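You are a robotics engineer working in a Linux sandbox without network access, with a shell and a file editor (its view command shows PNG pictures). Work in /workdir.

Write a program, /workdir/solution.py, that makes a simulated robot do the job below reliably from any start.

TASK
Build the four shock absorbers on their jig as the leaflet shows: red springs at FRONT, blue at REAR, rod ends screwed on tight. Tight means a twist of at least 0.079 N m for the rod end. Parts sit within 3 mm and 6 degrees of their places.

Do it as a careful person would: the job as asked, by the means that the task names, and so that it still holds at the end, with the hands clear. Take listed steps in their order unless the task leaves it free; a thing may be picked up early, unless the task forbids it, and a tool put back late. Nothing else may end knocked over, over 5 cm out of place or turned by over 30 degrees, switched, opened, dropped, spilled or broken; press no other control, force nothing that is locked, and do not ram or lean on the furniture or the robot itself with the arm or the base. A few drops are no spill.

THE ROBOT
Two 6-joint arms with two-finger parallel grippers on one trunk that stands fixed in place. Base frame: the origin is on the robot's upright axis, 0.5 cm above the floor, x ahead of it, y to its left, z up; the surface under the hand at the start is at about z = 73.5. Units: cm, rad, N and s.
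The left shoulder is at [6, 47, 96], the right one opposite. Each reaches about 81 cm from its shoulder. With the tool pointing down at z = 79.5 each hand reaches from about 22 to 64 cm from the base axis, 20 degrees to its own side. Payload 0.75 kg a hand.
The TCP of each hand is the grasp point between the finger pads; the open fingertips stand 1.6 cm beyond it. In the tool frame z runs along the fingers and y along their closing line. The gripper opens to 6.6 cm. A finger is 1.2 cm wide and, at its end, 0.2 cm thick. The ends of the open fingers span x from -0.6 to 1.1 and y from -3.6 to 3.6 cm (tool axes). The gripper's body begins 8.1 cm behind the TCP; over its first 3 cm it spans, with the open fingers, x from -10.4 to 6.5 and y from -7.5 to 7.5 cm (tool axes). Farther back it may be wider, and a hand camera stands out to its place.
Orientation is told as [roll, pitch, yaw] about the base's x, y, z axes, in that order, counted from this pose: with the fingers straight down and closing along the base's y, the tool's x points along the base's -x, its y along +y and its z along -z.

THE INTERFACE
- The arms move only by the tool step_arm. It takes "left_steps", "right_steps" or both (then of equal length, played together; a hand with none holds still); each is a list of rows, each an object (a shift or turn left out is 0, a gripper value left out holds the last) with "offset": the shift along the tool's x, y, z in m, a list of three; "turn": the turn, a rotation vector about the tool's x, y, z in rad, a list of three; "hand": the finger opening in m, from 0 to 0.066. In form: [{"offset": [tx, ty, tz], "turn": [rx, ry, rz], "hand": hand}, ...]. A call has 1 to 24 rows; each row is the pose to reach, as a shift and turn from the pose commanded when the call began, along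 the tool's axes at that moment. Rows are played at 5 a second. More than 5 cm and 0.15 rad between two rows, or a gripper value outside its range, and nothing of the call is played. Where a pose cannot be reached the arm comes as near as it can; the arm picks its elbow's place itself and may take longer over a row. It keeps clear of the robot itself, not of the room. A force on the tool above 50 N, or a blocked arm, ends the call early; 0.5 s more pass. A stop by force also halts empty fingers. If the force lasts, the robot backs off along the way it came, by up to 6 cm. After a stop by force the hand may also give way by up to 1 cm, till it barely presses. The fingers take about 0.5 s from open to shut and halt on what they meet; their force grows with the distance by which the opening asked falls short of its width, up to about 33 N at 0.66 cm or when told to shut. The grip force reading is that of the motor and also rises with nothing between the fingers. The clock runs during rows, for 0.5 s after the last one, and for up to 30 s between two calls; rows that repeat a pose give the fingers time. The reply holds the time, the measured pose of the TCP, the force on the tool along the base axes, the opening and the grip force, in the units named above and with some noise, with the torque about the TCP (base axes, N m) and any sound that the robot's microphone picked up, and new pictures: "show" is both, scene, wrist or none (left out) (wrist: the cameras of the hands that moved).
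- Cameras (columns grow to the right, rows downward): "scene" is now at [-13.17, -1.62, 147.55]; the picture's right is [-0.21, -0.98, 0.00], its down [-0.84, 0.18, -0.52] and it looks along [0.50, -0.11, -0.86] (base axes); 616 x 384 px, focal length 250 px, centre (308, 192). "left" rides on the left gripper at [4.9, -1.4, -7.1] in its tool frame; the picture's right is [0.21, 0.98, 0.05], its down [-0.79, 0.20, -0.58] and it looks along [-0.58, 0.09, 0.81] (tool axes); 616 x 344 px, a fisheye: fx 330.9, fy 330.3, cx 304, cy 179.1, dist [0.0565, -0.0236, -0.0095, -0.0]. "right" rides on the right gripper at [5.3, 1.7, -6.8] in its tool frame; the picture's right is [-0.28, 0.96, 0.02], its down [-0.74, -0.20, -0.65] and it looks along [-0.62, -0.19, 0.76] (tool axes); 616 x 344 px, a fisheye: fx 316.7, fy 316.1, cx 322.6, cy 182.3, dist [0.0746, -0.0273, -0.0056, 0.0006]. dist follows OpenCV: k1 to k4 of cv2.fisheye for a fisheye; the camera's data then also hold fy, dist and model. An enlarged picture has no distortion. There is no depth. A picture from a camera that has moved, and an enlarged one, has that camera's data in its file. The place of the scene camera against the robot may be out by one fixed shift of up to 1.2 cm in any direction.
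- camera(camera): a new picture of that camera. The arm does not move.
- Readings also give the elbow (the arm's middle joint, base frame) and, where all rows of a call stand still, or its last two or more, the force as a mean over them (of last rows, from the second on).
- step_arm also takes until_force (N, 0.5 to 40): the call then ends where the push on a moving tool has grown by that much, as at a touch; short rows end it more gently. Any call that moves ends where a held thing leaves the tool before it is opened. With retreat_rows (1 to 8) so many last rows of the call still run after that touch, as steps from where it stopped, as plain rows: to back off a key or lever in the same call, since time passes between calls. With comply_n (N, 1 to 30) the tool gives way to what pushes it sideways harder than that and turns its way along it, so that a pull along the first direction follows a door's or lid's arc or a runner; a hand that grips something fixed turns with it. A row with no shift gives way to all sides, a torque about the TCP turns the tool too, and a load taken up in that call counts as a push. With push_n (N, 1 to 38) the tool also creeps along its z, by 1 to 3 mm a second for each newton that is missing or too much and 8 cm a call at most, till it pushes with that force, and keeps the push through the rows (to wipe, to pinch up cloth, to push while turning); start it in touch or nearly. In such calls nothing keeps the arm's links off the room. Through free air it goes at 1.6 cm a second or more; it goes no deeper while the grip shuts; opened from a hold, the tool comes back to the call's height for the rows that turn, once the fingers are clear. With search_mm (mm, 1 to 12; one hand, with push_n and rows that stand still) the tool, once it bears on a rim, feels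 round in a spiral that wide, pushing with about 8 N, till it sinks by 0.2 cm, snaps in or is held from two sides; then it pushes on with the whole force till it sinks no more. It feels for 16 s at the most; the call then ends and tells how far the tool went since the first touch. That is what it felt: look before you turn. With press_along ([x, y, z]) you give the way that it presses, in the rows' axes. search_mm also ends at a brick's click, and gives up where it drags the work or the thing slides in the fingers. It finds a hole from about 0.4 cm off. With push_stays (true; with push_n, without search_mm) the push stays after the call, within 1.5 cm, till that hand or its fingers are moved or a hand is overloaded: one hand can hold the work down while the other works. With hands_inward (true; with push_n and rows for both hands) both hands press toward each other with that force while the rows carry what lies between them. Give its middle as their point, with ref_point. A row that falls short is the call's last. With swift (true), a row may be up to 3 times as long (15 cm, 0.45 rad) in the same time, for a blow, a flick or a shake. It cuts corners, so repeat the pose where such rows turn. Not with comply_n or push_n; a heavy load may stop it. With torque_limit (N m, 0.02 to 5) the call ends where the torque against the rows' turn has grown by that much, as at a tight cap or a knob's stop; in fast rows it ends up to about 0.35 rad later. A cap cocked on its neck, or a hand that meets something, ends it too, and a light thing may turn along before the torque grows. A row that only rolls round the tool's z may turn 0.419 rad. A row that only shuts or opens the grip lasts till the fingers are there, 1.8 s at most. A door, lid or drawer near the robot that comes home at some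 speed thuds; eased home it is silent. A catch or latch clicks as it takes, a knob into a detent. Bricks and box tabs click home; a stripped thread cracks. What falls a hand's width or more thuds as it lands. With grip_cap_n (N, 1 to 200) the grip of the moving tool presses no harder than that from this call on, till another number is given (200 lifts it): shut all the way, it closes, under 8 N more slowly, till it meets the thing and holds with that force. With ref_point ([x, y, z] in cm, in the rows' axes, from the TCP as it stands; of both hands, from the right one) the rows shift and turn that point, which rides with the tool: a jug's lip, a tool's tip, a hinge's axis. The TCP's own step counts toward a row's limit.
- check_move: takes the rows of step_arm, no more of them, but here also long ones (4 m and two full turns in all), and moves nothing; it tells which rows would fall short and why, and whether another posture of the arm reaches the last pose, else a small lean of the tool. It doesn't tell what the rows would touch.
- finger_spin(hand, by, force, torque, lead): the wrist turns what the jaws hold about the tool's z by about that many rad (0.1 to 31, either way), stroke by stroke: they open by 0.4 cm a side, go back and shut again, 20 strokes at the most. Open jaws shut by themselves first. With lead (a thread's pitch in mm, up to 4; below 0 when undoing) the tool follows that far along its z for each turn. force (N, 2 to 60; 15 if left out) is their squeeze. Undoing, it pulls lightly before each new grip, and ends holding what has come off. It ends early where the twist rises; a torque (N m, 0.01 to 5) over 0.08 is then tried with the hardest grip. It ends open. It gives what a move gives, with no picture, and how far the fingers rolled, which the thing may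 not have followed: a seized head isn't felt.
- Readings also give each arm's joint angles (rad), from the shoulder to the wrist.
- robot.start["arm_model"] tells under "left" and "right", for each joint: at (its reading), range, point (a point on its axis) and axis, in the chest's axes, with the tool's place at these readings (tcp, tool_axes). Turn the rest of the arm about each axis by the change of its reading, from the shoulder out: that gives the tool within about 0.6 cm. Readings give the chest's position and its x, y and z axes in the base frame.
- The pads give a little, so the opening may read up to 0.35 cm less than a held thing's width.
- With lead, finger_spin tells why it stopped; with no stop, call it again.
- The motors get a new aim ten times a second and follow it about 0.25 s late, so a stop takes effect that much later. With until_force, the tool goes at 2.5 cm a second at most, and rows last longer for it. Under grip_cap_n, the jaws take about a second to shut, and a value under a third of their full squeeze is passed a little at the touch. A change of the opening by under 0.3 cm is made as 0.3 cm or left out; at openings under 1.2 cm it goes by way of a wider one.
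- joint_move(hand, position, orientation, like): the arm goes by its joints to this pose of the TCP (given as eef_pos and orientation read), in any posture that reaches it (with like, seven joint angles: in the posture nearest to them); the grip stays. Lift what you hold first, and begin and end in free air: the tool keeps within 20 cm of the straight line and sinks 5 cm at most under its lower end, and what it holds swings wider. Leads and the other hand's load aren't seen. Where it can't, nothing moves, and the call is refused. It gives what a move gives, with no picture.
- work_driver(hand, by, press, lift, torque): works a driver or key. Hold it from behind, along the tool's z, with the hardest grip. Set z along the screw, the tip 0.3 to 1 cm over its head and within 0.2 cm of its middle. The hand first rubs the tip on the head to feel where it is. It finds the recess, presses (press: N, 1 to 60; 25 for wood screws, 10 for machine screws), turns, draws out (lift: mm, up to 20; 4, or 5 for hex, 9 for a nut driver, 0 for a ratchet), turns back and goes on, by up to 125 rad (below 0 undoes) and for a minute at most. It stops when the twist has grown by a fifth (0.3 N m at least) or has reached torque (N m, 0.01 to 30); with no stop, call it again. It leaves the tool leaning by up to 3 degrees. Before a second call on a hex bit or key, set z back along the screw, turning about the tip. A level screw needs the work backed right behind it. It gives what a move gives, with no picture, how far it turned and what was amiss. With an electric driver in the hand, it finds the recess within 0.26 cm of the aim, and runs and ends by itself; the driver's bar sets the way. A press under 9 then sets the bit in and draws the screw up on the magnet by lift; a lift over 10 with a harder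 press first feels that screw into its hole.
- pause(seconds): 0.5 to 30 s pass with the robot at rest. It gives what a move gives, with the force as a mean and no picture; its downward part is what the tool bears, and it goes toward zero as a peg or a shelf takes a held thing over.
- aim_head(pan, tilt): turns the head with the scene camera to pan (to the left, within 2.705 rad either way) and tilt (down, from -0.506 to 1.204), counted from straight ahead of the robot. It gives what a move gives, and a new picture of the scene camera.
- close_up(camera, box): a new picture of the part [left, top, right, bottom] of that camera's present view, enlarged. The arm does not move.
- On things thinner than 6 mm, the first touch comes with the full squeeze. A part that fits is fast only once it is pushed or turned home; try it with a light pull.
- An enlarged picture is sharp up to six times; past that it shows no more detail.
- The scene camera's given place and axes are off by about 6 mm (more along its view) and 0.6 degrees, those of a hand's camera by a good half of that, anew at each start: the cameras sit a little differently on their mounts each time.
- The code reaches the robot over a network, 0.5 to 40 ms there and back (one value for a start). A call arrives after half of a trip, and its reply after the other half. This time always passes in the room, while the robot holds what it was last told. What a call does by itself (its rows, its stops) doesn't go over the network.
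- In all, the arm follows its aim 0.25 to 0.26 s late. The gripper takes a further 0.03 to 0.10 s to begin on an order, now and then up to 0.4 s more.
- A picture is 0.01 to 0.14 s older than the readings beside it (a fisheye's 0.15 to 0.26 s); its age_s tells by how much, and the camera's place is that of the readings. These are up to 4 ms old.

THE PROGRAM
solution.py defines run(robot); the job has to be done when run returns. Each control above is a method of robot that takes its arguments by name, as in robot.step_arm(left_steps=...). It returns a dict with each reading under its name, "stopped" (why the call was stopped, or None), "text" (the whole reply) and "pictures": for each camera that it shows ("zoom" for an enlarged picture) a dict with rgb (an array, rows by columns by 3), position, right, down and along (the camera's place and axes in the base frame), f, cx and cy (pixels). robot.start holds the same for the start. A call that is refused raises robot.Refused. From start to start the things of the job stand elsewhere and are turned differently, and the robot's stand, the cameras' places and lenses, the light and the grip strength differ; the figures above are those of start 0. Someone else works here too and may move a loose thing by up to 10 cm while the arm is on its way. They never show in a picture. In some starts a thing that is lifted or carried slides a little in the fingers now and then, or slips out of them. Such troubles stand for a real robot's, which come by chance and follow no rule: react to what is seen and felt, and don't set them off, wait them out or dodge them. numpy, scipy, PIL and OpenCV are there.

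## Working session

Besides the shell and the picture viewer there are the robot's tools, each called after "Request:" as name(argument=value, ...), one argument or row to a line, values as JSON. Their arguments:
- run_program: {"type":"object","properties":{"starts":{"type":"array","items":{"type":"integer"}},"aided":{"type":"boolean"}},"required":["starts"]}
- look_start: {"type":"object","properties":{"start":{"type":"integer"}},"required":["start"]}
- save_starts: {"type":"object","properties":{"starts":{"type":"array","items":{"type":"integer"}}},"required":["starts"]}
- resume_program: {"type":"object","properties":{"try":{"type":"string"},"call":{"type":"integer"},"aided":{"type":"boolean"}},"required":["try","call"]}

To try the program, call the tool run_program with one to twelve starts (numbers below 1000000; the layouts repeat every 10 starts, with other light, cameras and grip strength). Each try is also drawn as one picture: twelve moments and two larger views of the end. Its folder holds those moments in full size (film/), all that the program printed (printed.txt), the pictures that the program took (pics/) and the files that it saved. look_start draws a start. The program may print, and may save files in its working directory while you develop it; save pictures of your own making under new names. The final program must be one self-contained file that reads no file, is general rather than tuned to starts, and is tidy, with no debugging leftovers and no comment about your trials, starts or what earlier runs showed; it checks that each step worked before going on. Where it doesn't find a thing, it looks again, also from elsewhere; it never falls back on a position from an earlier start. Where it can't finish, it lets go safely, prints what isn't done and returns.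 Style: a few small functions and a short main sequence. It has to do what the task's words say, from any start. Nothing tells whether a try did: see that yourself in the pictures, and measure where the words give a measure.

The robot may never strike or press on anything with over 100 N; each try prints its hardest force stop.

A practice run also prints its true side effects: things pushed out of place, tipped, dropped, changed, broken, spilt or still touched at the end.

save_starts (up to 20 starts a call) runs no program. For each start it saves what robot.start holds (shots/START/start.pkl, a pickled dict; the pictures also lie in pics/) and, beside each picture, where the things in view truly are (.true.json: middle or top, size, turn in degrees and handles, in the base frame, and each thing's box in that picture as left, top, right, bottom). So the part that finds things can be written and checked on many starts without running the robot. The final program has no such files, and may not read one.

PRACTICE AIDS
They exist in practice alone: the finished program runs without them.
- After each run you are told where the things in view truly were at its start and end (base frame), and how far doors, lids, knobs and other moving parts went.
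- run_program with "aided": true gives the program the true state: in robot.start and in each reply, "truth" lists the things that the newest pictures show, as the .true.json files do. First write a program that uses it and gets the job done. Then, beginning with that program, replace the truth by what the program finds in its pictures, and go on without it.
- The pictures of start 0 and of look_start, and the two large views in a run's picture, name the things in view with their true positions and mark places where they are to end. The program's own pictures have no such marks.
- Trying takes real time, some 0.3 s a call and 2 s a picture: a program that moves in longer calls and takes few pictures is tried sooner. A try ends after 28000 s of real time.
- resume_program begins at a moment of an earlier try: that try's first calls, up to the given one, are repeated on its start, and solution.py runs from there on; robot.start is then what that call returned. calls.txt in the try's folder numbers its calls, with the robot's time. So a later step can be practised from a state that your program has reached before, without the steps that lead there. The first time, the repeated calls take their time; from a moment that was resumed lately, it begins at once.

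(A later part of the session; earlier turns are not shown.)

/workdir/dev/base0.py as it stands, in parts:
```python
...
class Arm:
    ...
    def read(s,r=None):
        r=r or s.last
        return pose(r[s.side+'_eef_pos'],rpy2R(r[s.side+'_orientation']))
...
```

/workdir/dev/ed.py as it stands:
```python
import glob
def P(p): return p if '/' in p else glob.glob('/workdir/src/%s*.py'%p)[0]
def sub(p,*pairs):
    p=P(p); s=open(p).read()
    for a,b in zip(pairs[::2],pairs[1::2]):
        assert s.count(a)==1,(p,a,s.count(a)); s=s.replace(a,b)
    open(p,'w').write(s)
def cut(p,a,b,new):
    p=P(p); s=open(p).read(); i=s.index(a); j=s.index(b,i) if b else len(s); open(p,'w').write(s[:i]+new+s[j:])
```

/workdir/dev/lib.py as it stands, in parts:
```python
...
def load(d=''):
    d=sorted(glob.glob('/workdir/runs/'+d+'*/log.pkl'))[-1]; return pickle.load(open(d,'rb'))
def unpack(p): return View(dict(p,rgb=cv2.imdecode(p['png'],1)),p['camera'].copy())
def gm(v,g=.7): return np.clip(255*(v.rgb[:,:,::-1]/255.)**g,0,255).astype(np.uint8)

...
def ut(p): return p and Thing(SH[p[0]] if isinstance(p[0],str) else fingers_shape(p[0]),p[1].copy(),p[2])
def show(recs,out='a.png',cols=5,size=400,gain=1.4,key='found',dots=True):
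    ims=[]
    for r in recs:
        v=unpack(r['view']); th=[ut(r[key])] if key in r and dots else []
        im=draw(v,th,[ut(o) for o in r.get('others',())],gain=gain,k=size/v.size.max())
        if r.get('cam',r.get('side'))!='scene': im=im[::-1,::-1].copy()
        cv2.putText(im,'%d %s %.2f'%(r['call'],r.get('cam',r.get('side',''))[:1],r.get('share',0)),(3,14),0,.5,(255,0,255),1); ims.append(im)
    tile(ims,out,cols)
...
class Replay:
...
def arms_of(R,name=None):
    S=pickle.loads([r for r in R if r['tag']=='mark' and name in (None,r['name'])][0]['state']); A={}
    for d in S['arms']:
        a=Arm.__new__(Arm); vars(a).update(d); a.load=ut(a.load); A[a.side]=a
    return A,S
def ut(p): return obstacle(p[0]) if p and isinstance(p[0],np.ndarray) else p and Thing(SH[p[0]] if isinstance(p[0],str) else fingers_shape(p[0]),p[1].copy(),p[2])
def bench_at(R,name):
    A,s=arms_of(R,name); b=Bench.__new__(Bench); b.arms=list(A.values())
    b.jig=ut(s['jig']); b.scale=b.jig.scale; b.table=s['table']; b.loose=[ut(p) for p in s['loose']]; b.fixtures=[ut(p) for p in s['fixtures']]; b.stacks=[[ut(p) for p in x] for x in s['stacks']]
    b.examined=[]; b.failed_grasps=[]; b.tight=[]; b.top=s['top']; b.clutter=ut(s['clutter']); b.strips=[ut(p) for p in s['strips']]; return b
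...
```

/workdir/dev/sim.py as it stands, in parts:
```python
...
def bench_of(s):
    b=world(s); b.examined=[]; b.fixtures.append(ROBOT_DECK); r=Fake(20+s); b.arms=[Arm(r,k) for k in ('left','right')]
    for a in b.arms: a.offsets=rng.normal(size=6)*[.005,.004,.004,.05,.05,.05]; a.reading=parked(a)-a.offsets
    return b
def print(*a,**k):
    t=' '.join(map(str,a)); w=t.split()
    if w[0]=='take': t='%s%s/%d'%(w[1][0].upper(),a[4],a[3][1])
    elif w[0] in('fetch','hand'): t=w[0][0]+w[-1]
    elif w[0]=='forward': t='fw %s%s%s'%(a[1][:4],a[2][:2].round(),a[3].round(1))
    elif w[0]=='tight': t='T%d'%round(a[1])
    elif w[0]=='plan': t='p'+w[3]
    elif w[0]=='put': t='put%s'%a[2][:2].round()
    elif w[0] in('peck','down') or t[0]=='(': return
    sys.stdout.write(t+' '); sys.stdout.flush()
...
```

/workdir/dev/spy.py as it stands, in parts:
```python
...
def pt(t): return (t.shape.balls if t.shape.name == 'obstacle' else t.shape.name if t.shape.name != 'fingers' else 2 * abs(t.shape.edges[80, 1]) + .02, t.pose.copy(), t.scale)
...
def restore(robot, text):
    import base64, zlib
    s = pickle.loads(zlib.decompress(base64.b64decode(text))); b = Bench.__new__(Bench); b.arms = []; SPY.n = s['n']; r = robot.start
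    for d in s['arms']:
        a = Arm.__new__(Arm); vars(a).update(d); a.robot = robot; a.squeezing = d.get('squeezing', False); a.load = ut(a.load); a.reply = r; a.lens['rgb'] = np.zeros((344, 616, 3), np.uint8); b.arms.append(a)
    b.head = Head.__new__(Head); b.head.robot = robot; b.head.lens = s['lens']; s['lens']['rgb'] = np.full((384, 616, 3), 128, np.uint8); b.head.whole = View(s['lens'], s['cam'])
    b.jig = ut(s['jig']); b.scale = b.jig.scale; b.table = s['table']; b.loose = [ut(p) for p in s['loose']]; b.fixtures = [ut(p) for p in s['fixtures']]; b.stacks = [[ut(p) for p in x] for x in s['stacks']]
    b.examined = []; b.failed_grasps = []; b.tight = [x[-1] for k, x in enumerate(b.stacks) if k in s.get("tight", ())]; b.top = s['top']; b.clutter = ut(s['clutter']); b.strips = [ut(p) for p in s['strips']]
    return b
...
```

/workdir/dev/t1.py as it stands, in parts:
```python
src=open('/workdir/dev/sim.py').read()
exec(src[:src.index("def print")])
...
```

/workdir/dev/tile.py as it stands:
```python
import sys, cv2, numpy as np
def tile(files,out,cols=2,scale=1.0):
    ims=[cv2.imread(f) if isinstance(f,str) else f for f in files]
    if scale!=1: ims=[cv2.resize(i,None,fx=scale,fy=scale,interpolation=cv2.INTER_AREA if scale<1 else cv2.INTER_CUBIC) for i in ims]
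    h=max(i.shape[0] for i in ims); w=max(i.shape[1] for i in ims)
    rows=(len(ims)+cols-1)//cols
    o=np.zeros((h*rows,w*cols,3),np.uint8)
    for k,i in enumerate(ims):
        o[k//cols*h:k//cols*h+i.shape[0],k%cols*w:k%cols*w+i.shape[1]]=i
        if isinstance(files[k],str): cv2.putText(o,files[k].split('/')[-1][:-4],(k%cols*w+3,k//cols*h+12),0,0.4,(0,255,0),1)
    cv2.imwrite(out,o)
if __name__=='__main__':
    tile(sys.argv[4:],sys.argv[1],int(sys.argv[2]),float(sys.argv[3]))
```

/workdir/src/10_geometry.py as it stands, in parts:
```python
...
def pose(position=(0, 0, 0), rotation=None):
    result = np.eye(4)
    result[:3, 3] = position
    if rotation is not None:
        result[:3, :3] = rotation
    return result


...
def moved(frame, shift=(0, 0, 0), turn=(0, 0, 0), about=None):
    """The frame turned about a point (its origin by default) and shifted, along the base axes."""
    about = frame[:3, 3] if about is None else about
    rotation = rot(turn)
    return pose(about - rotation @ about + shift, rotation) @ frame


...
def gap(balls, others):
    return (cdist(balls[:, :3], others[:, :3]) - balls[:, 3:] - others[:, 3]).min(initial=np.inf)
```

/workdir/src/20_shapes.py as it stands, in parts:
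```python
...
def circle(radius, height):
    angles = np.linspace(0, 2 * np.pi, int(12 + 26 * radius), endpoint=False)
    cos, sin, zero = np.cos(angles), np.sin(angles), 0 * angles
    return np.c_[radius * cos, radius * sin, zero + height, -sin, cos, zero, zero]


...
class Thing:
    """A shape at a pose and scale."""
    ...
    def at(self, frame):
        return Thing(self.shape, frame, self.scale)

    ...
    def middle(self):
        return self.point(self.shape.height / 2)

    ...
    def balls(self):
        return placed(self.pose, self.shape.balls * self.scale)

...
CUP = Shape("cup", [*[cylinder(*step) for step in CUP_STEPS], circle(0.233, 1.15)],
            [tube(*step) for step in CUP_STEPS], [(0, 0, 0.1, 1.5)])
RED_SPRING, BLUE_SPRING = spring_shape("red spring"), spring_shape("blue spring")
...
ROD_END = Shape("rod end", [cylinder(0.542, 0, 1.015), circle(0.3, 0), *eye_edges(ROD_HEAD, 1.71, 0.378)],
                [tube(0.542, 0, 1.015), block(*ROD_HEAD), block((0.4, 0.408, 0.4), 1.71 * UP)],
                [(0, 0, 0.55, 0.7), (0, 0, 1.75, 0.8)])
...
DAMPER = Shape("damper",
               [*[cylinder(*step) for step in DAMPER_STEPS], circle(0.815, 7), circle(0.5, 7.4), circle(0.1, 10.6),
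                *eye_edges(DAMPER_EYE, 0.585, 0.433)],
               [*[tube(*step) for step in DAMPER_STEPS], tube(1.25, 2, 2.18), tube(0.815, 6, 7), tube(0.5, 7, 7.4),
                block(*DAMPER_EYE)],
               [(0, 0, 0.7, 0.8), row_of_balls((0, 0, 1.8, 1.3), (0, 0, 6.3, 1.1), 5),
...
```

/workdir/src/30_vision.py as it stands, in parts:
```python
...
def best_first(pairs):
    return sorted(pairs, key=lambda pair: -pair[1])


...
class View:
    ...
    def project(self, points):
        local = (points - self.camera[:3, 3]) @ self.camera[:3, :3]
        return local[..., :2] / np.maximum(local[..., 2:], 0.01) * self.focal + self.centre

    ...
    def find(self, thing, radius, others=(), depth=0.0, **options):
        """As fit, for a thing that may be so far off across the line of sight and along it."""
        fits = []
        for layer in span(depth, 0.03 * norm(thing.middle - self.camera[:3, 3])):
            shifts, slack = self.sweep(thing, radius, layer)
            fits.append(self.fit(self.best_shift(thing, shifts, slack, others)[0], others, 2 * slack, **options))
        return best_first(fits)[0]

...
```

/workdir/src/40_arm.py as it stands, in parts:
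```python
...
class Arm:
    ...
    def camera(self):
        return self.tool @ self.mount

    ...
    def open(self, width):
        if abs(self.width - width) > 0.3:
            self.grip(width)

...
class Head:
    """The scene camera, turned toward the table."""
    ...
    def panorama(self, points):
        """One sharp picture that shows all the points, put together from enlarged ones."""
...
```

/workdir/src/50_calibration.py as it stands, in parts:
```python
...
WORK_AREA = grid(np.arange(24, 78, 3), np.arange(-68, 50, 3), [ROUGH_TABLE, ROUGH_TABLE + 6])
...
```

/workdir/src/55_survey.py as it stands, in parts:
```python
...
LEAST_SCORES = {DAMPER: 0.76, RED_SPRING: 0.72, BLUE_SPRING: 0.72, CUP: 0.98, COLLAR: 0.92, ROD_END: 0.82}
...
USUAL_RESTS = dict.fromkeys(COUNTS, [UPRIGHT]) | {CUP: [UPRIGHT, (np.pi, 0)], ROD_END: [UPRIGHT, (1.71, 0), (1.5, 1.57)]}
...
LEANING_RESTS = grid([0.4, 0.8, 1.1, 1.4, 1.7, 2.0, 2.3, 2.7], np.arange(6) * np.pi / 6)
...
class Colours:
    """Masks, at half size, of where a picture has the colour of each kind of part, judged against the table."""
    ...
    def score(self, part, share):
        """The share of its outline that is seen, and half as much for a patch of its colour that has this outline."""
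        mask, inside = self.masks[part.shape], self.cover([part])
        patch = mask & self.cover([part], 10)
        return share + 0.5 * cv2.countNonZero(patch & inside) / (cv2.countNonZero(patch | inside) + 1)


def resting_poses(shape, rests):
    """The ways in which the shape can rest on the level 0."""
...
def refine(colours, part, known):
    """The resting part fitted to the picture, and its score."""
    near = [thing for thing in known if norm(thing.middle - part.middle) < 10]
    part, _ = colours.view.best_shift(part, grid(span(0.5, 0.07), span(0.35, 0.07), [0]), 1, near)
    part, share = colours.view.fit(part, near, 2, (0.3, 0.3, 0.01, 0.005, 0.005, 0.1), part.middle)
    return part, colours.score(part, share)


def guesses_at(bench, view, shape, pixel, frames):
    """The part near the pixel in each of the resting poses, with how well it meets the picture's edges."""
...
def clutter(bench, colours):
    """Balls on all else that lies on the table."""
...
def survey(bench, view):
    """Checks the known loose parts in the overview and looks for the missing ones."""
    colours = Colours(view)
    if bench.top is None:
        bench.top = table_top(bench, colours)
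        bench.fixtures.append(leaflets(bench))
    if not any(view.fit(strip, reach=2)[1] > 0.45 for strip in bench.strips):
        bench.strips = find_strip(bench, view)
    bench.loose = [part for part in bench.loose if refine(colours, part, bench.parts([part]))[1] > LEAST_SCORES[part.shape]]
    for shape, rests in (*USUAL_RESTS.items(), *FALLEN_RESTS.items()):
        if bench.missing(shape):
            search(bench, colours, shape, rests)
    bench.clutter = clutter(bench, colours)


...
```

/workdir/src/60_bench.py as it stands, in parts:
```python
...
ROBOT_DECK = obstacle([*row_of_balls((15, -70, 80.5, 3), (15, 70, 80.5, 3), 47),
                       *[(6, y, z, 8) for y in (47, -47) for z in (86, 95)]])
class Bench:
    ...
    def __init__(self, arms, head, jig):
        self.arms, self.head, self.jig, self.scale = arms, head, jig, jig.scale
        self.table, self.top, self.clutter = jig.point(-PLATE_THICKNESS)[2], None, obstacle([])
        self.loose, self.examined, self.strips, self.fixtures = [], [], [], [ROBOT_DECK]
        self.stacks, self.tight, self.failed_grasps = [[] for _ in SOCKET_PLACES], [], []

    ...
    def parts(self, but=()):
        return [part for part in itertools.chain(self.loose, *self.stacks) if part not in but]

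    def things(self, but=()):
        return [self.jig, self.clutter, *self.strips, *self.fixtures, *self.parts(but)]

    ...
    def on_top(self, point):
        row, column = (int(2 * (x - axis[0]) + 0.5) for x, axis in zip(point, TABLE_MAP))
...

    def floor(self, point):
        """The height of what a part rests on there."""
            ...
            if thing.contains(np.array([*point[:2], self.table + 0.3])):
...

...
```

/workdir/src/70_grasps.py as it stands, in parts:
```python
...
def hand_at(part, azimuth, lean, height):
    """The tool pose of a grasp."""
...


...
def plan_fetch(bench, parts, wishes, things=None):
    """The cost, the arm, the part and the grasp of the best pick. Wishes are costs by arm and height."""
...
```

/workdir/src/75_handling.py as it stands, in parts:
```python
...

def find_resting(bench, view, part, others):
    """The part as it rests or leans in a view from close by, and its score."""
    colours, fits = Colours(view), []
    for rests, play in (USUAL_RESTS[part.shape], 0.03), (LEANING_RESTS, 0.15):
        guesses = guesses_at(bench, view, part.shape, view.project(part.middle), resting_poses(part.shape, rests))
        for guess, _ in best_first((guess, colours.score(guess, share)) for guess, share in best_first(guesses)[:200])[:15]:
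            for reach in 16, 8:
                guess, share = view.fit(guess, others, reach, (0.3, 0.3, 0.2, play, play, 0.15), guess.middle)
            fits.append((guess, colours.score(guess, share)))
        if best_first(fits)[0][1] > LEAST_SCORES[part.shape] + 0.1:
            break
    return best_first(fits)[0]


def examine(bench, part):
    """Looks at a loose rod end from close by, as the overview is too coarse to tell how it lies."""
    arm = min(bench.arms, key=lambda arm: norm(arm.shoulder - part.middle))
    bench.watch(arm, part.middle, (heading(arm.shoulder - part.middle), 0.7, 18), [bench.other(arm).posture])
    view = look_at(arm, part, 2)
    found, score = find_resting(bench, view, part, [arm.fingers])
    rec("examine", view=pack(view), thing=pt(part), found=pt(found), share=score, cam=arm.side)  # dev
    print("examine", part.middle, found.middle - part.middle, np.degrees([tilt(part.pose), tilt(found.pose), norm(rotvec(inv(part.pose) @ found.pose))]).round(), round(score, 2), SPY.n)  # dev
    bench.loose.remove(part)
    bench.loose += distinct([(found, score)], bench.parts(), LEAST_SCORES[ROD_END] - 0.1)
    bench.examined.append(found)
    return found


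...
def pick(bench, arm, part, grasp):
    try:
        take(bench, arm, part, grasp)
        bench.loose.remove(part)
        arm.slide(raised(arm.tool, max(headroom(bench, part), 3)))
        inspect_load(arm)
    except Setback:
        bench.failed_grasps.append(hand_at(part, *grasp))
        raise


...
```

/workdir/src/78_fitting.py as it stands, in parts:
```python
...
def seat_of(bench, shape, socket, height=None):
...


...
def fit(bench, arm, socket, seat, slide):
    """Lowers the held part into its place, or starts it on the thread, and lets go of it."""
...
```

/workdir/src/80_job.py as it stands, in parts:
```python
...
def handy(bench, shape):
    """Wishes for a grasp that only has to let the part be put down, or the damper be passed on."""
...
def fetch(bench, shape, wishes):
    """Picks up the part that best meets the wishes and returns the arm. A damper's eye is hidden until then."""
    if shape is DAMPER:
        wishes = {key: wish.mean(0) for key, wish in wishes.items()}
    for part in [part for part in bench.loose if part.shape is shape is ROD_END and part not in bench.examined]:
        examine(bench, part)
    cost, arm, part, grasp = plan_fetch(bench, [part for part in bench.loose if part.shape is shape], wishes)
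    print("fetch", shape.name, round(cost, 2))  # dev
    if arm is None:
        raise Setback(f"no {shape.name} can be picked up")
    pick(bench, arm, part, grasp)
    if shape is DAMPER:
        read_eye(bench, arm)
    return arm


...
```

View /workdir/dev/a.png

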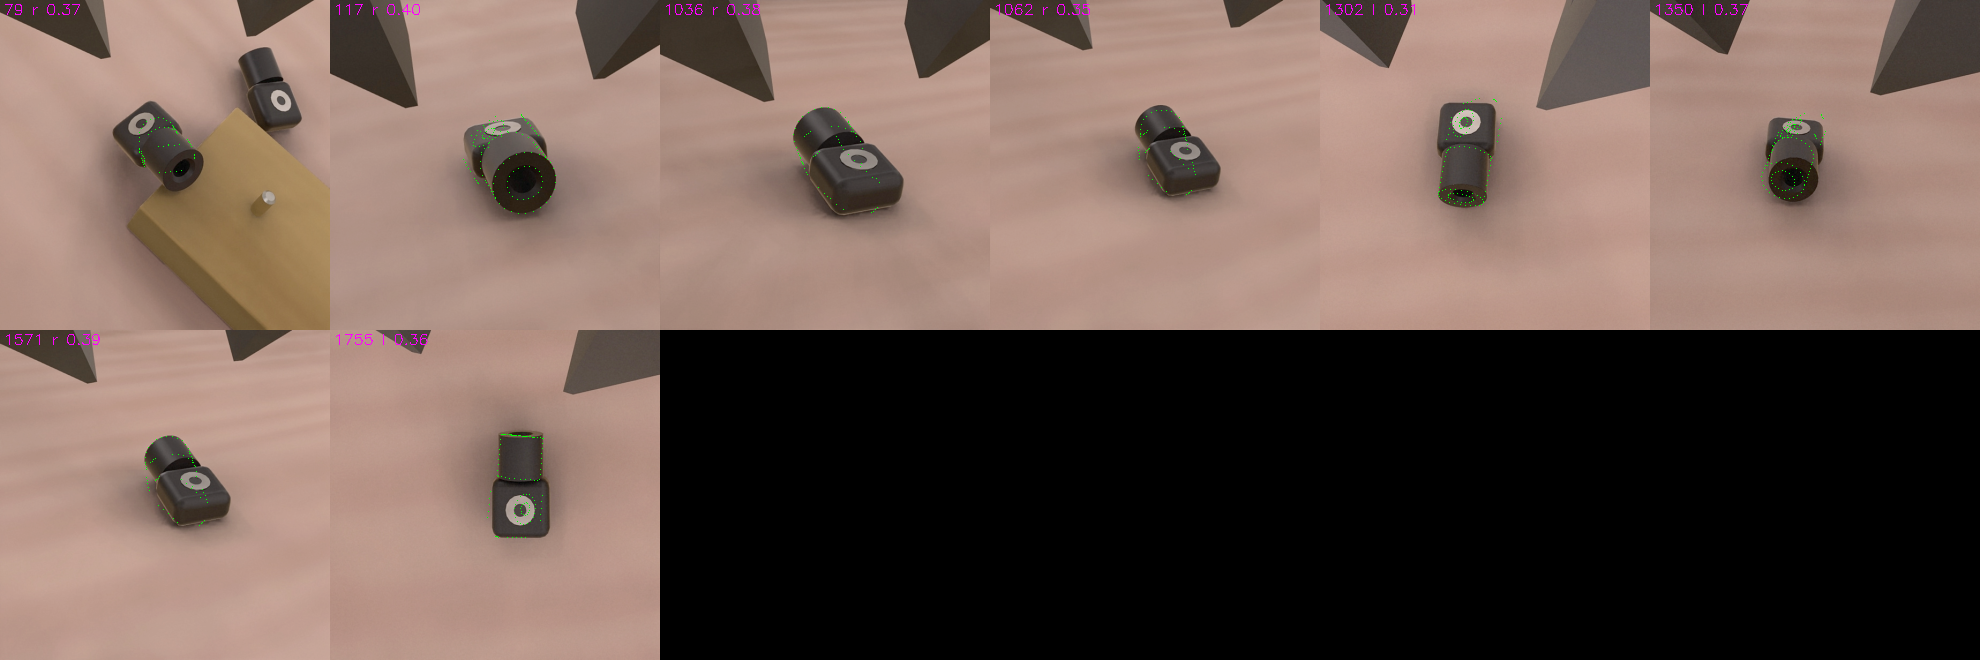

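```bash
cd /workdir/dev; cat > t6.py <<'EOF'
from lib import *
import os
rs=[]
for d in sorted(glob.glob('/workdir/runs/03[2-9]*'))+sorted(glob.glob('/workdir/runs/040*')):
    if os.path.exists(d+'/log.txt') and 'examine' in open(d+'/log.txt').read():
        R,_=load(os.path.basename(d)); m=[r for r in R if r['tag']=='mark']
        if not m: continue
        for r in R:
            if r['tag']=='mark': last=r
            if r['tag']=='examine': rs.append(dict(r,run=os.path.basename(d),mark=last))
pickle.dump(rs,open('exs.pkl','wb')); print(len(rs),np.sort([r['share'] for r in rs]).round(2))
bad=sorted(rs,key=lambda r:r['share'])[:6]; print([(r['run'],r['call']) for r in bad]); show(bad,cols=6,size=320)
EOF
timeout 300 python3 t6.py
```

```text
Traceback (most recent call last):
  File "/workdir/dev/t6.py", line 6, in <module>
    R,_=load(os.path.basename(d)); m=[r for r in R if r['tag']=='mark']
        ~~~~^^^^^^^^^^^^^^^^^^^^^
  File "/workdir/dev/lib.py", line 45, in load
    d=sorted(glob.glob('/workdir/runs/'+d+'*/log.pkl'))[-1]; return pickle.load(open(d,'rb'))
      ~~~~~~~~~~~~~~~~~~~~~~~~~~~~~~~~~~~~~~~~~~~~~~~~~^^^^
IndexError: list index out of range
```

View /workdir/dev/a.png

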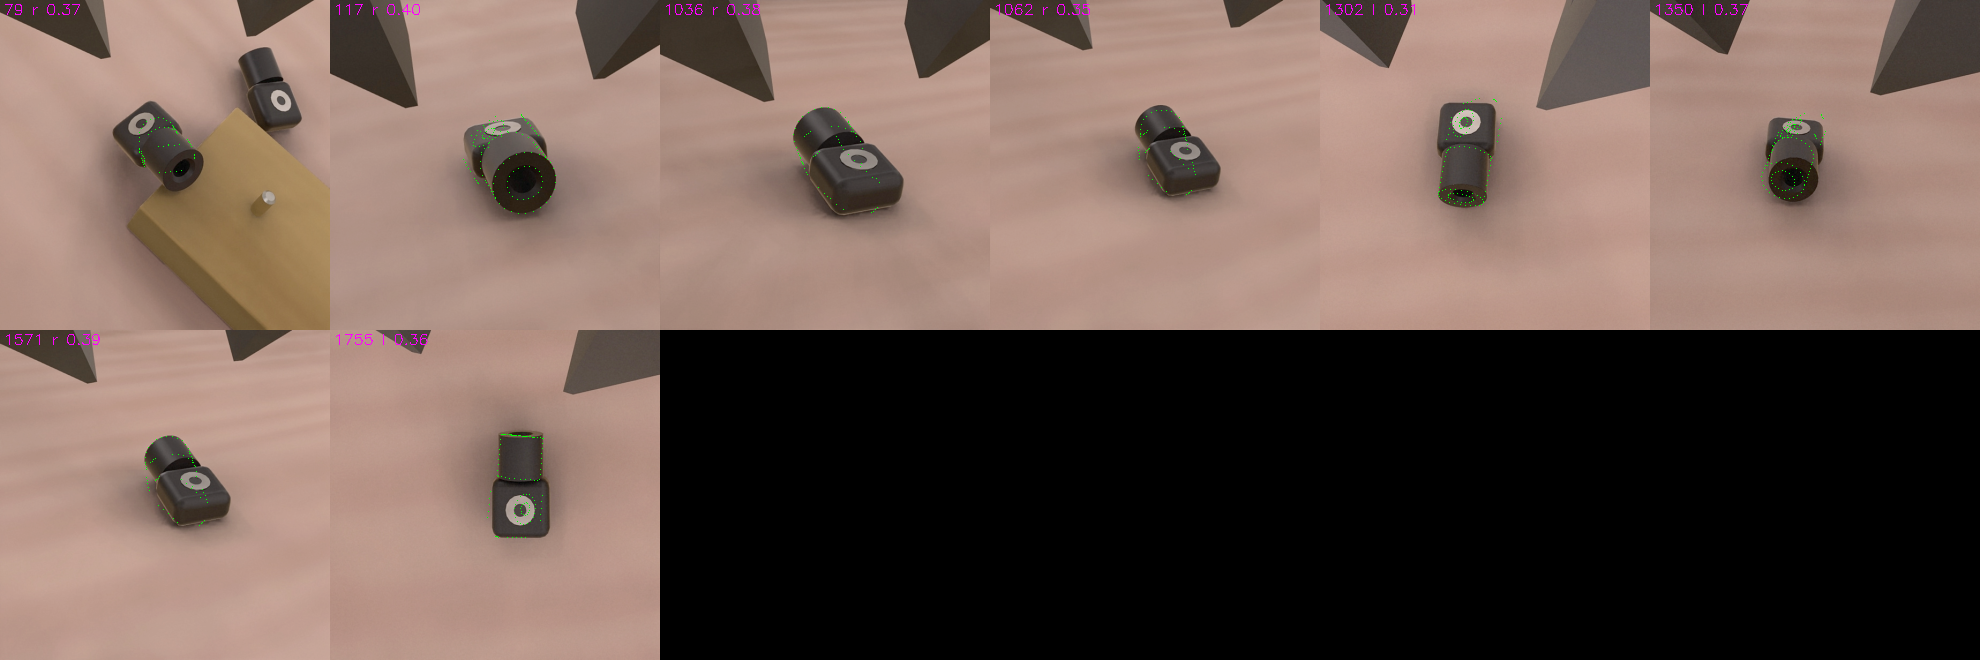

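```bash
cd /workdir/dev; sed -i "s#os.path.exists(d+'/log.txt')#os.path.exists(d+'/log.pkl')#" t6.py; timeout 300 python3 t6.py
```

```text
28 [0.61 0.63 0.63 0.66 0.79 0.82 0.83 0.86 0.86 0.9  0.93 1.15 1.16 1.17 1.21 1.22 1.23 1.24 1.25 1.27 1.31 1.31 1.33 1.33 1.36 1.37 1.37 1.4 ]
[('032_start45', 1116), ('032_start45', 1110), ('032_start0', 908), ('032_start0', 902), ('032_start45', 1113), ('032_start0', 905)]
```

```bash
cd /workdir/dev; cat > t7.py <<'EOF'
from lib import *
rs=pickle.load(open('exs.pkl','rb')); out=[]; t0=time.time()
for r in rs:
    b=bench_at([r['mark']],r['mark']['name']); f,s=find_resting(b,unpack(r['view']),ut(r['thing']),[]); out.append(dict(r,found=pt(f),share=s))
print(np.sort([r['share'] for r in out]).round(2),(time.time()-t0)/len(rs))
bad=sorted(out,key=lambda r:r['share'])[:5]; print([(r['run'],r['call']) for r in bad]); show(bad,cols=5,size=320)
EOF
timeout 550 python3 t7.py
```

```text
Traceback (most recent call last):
  File "/workdir/dev/t7.py", line 4, in <module>
    b=bench_at([r['mark']],r['mark']['name']); f,s=find_resting(b,unpack(r['view']),ut(r['thing']),[]); out.append(dict(r,found=pt(f),share=s))
                                                                                                                                ^^
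NameError: name 'pt' is not defined. Did you mean: 'ut'?
```

View /workdir/dev/a.png

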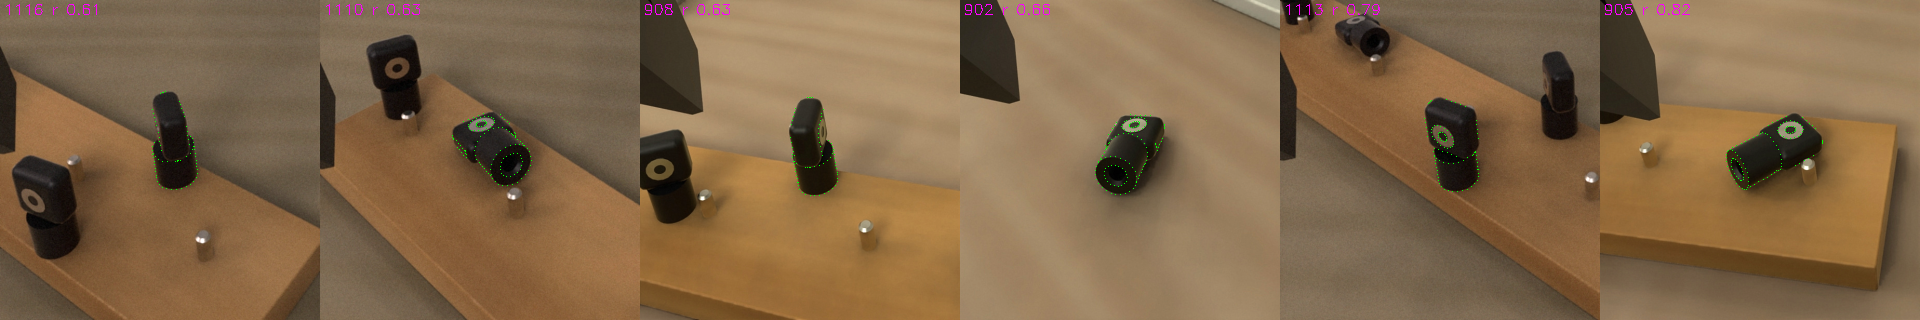

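```bash
cd /workdir/dev; echo "def pt(t): return t.shape.name,t.pose.copy(),t.scale" >> lib.py; timeout 550 python3 t7.py
```

```text
[0.83 0.93 0.96 1.13 1.14 1.15 1.15 1.16 1.18 1.2  1.22 1.22 1.22 1.23 1.24 1.25 1.27 1.28 1.31 1.32 1.33 1.33 1.34 1.36 1.37 1.37 1.37 1.4 ] 1.5974915368216378
[('036_start42', 861), ('036_start44', 908), ('032_start0', 902), ('032_start45', 1110), ('032_start45', 1116)]
```

View /workdir/dev/a.png

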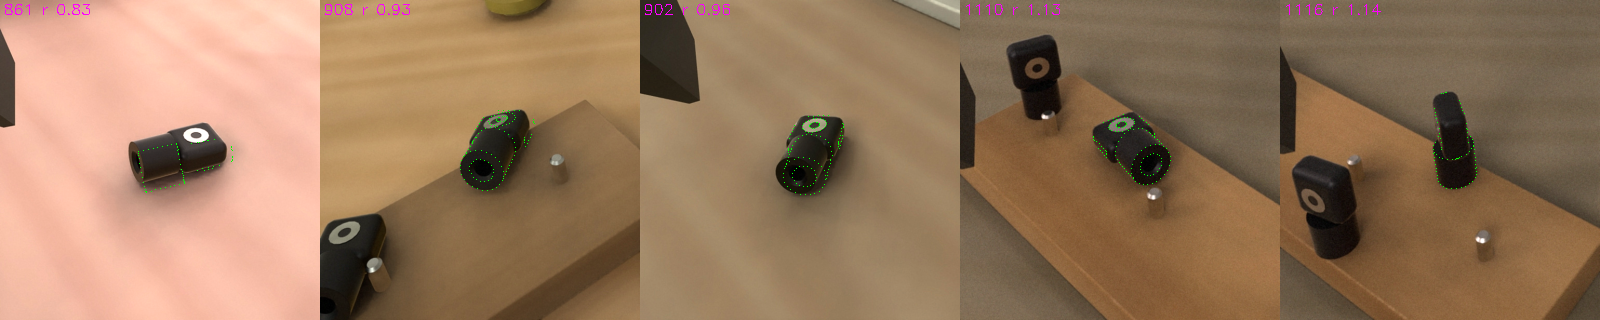

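```bash
cd /workdir/dev; python3 - <<'EOF'
from ed import *
cut('75','def find_resting','def examine','''def find_resting(bench, view, part, others):
    """The part as it rests or leans in a view from close by, and its score."""
    colours, fits = Colours(view), []

    def fitted(guess, play):
        guess, _ = view.find(guess, 0.3, others, 1, sigma=(0.5, 0.5, 0.5, play, play, 0.15), centre=guess.middle)
        guess, share = view.fit(guess, others, 8, (0.5, 0.5, 0.5, play, play, 0.15), guess.middle)
        return guess, colours.score(guess, share)

    for rests, play in (USUAL_RESTS[part.shape], 0.03), (LEANING_RESTS, 0.15):
        guesses = guesses_at(bench, view, part.shape, view.project(part.middle), resting_poses(part.shape, rests))
        guesses = best_first((guess, colours.score(guess, share)) for guess, share in best_first(guesses)[:200])
        fits += [fitted(guess, play) for guess, _ in guesses[:15]]
        fits += [fitted(guess.at(moved(guess.pose, turn=turn, about=guess.middle)), play)
                 for guess, _ in best_first(fits)[:3] for turn in np.r_[np.eye(3), -np.eye(3)] * (play, play, 0.15)]
        if best_first(fits)[0][1] > LEAST_SCORES[part.shape] + 0.25:
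            break
    return best_first(fits)[0]


''')
EOF
cat >> t7.py <<'EOF'
print(np.array([(ut(r['found']).middle-ut(r['thing']).middle)[2] for r in out]).round(1))
EOF
timeout 550 python3 t7.py
```

```text
[1.13 1.14 1.15 1.15 1.16 1.18 1.19 1.2  1.21 1.21 1.23 1.23 1.23 1.24 1.24 1.25 1.27 1.27 1.31 1.32 1.33 1.33 1.34 1.36 1.37 1.37 1.37 1.4 ] 3.618643573352269
[('032_start45', 1110), ('032_start45', 1116), ('036_start42', 75), ('036_start44', 902), ('036_start42', 97)]
[-0.1 -0.2 -0.2 -0.3 -0.  -0.2 -0.2 -0.2 -0.2 -0.1 -0.1  0.  -0.1  0.6  0.5 -0.2 -0.2  0.  -0.1 -0.2 -0.3 -0.  -0.2 -0.  -0.3 -0.1 -0.1 -0.1]
```

```bash
cd /workdir/dev; python3 - <<'EOF'
from ed import *
sub('75','''        bench.failed_grasps.append(hand_at(part, *grasp))
''','''        bench.failed_grasps.append(hand_at(part, *grasp))
        bench.doubted.append(part)
''')
sub('60','self.loose, self.examined, self.strips, self.fixtures = [], [], [], [ROBOT_DECK]','self.loose, self.examined, self.doubted, self.strips, self.fixtures = [], [], [], [], [ROBOT_DECK]')
sub('55','''    bench.loose = [part for part in bench.loose if refine(colours, part, bench.parts([part]))[1] > LEAST_SCORES[part.shape]]''','''    bench.loose = [part for part in bench.loose if part not in bench.doubted
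                   and refine(colours, part, bench.parts([part]))[1] > LEAST_SCORES[part.shape]]''')
sub('/workdir/dev/spy.py','b.examined = [];','b.examined = []; b.doubted = [];')
sub('/workdir/dev/lib.py','b.examined=[];','b.examined=[]; b.doubted=[];')
sub('/workdir/dev/sim.py','b.examined=[];','b.examined=[]; b.doubted=[]; b.failed_grasps=[]; b.tight=[];')
EOF
grep -E "^forward|^Setback|^fetch cup|^take .* cup|^put" ../runs/036_start47/log.txt | cut -c1-75 | uniq -c | head -24 | sed 's/  */ /g'
cat > t8.py <<'EOF'
from lib import *
R,C=load('036_start47'); names=[r['name'] for r in R if r['tag']=='mark']; n=[x for x in names if x.startswith('cup') and x.endswith('try 1')][-1]
b=bench_at(R,n); print(n,[(p.shape.name,p.middle.round(1)) for p in b.loose if p.shape is CUP])
EOF
timeout 100 python3 t8.py
```

```text
 1 fetch cup 0.06
 1 Setback: the cup is not where it was expected
 1 fetch cup 0.06
 1 take right cup [105. 26.] 0.55 [ 50.91 -64.78 74.06] off [ 0.17 -0.06 -0.
 1 fetch cup 0.06
 1 take right cup [180. 26.] 0.55 [ 65.17 -24.39 74.14] off [ 0.23 -0.12 -0.
 1 fetch cup 0.06
 1 take right cup [105. 26.] 0.55 [ 38.93 -54.69 74.06] off [ 0.23 -0.08 -0.
 1 fetch cup inf
 1 Setback: no cup can be picked up
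 1 fetch cup inf
 1 Setback: no cup can be picked up
 1 fetch cup inf
 1 Setback: no cup can be picked up
 1 fetch cup inf
 1 Setback: no cup can be picked up
 1 fetch cup inf
 1 Setback: no cup can be picked up
 1 fetch cup inf
 1 Setback: no cup can be picked up
 1 fetch cup inf
 1 Setback: no cup can be picked up
 1 fetch cup inf
 1 Setback: no cup can be picked up
cup 3 try 1 [('cup', array([ 62.6, -40.2,  74.2]))]
```

```bash
cd /workdir/dev; cat >> t8.py <<'EOF'
part=[p for p in b.loose if p.shape is CUP][0]; w=handy(b,CUP); built = [seat_of(b, shape, socket) for shape in (DAMPER, RED_SPRING, ROD_END) for socket in range(4)]
print([s[0].middle.round(1) for s in b.stacks],b.arms[1].shoulder)
for name,th in ('now',b.things()),('no clutter',[t for t in b.things() if t is not b.clutter]),('no loose',b.things(b.loose)),('built',b.things(b.parts())+built),('unbuilt',b.things(b.parts())),('no fixt',[t for t in b.things() if t not in b.fixtures]):
    r=plan_fetch(b,[part],w,th); print(name,round(r[0],2),r[3] and np.round(r[3],2))
for t in [b.clutter,*b.fixtures]:
    B=t.balls; d=norm(B[:,:3]-part.middle,axis=1); print(B[np.argsort(d)[:3]].round(1).tolist())
EOF
timeout 200 python3 t8.py
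```

```text
cup 3 try 1 [('cup', array([ 62.6, -40.2,  74.2]))]
[array([ 52.5, -11.4,  80. ]), array([ 52.8, -18.9,  80. ]), array([ 53.1, -26.4,  80. ]), array([ 53.4, -33.9,  80. ])] [  6.02 -47.    96.  ]
now inf None
no clutter 0.03 [3.93 0.45 0.55]
no loose inf None
built inf None
unbuilt inf None
no fixt inf None
[[63.0, -42.0, 74.5, 1.1], [61.5, -42.0, 74.5, 1.1], [60.0, -40.5, 74.5, 1.1]]
[[15.0, -39.6, 80.5, 3.0], [15.0, -42.6, 80.5, 3.0], [15.0, -36.5, 80.5, 3.0]]
[[80.5, -35.0, 74.6, 1.8], [80.5, -34.0, 74.6, 1.8], [80.0, -32.0, 74.6, 1.8]]
```

```bash
cd /workdir/dev; cat > t9.py <<'EOF'
from lib import *
R,C=load('036_start47'); b=bench_at(R,'cup 3 try 1'); v=Head(Replay('036_start47'),0).panorama(WORK_AREA); v.camera[:]=arms_of(R,'cup 3 try 1')[1]['cam']
im=gm(v).copy()
for p in v.project(b.clutter.balls[:,:3]): cv2.circle(im,tuple(p.astype(int).tolist()),3,(255,0,255),-1)
u=v.project(np.array([58,-42,74])).astype(int); cv2.imwrite('a.png',im[u[1]-200:u[1]+200,u[0]-350:u[0]+350])
EOF
timeout 100 python3 t9.py
```

```text
(no output)
```

View /workdir/dev/a.png

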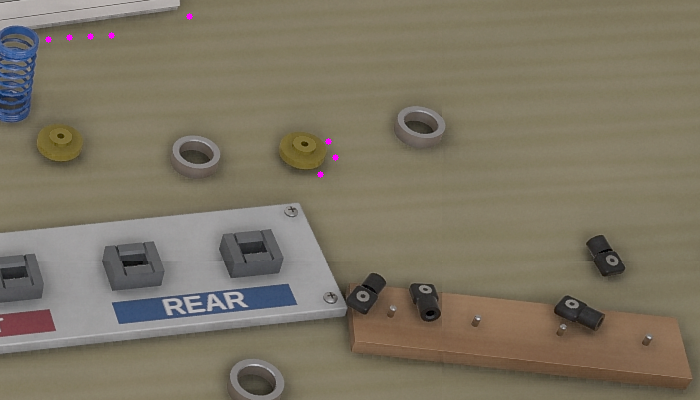

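```bash
cd /workdir/dev; python3 - <<'EOF'
from ed import *
sub('80','''    cost, arm, part, grasp = plan_fetch(bench, [part for part in bench.loose if part.shape is shape], wishes)
''','''    parts = [part for part in bench.loose if part.shape is shape]
    cost, arm, part, grasp = plan_fetch(bench, parts, wishes)
    if arm is None:  # what seems to lie next to a part may be its shadow
        cost, arm, part, grasp = plan_fetch(bench, parts, wishes, bench.things([bench.clutter]))
''')
sub('60','''        return [self.jig, self.clutter, *self.strips, *self.fixtures, *self.parts(but)]''','''        things = self.jig, self.clutter, *self.strips, *self.fixtures, *self.parts()
        return [thing for thing in things if thing not in but]''')
EOF
cat > t10.py <<'EOF'
src=open('/workdir/dev/sim.py').read()
exec(src[:src.index("def print")])
rows={}
for s in map(int,sys.argv[1:]):
    b=bench_of(s); built=[seat_of(b,sh,k) for sh in (DAMPER,RED_SPRING) for k in range(4)]; th=b.things(b.parts()+[b.clutter]+b.strips)+built; w=handy(b,CUP)
    for x in range(74,53,-3):
        line=''
        for y in range(24,-46,-4):
            p=Thing(CUP,pose((x,y,b.table)),b.scale)
            if gap(p.balls,b.jig.balls)<0 or b.floor(p.middle)>b.table or not b.on_top(p.middle): line+=' '; continue
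            c=plan_fetch(b,[p],w,th)[0]; line+='#' if c==np.inf else '.' if c<1.5 else '+'
        rows.setdefault(x,[]).append(line)
for x,l in rows.items(): print(x,'|'.join(l))
EOF
(timeout 500 python3 t10.py 0 1 4 > o1.txt 2>&1 &  timeout 500 python3 t10.py 6 7 8 > o2.txt 2>&1; wait); cat o1.txt; echo; cat o2.txt
```

```text
Traceback (most recent call last):
  File "/workdir/dev/t10.py", line 11, in <module>
    c=plan_fetch(b,[p],w,th)[0]; line+='#' if c==np.inf else '.' if c<1.5 else '+'
      ~~~~~~~~~~^^^^^^^^^^^^
  File "/workdir/src/70_grasps.py", line 117, in plan_fetch
    room = bench.room(arm, opening(part), [thing for thing in things or bench.things() if thing is not part])
  File "/workdir/src/60_bench.py", line 42, in room
    obstacles, hand = np.vstack([thing.balls for thing in things]), fingers_shape(width).balls
                                                                    ~~~~~~~~~~~~~^^^^^^^
  File "/workdir/src/20_shapes.py", line 100, in fingers_shape
    edges += [line(a, b, 20) for a, b in zip(tip, back)] + [line(tip[0], tip[1], 14), line(tip[1], tip[2], 3)]
              ~~~~^^^^^^^^^^
TypeError: 'str' object is not callable

Traceback (most recent call last):
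  File "/workdir/dev/t10.py", line 11, in <module>
    c=plan_fetch(b,[p],w,th)[0]; line+='#' if c==np.inf else '.' if c<1.5 else '+'
      ~~~~~~~~~~^^^^^^^^^^^^
  File "/workdir/src/70_grasps.py", line 117, in plan_fetch
    room = bench.room(arm, opening(part), [thing for thing in things or bench.things() if thing is not part])
  File "/workdir/src/60_bench.py", line 42, in room
    obstacles, hand = np.vstack([thing.balls for thing in things]), fingers_shape(width).balls
                                                                    ~~~~~~~~~~~~~^^^^^^^
  File "/workdir/src/20_shapes.py", line 100, in fingers_shape
    edges += [line(a, b, 20) for a, b in zip(tip, back)] + [line(tip[0], tip[1], 14), line(tip[1], tip[2], 3)]
              ~~~~^^^^^^^^^^
TypeError: 'str' object is not callable
```

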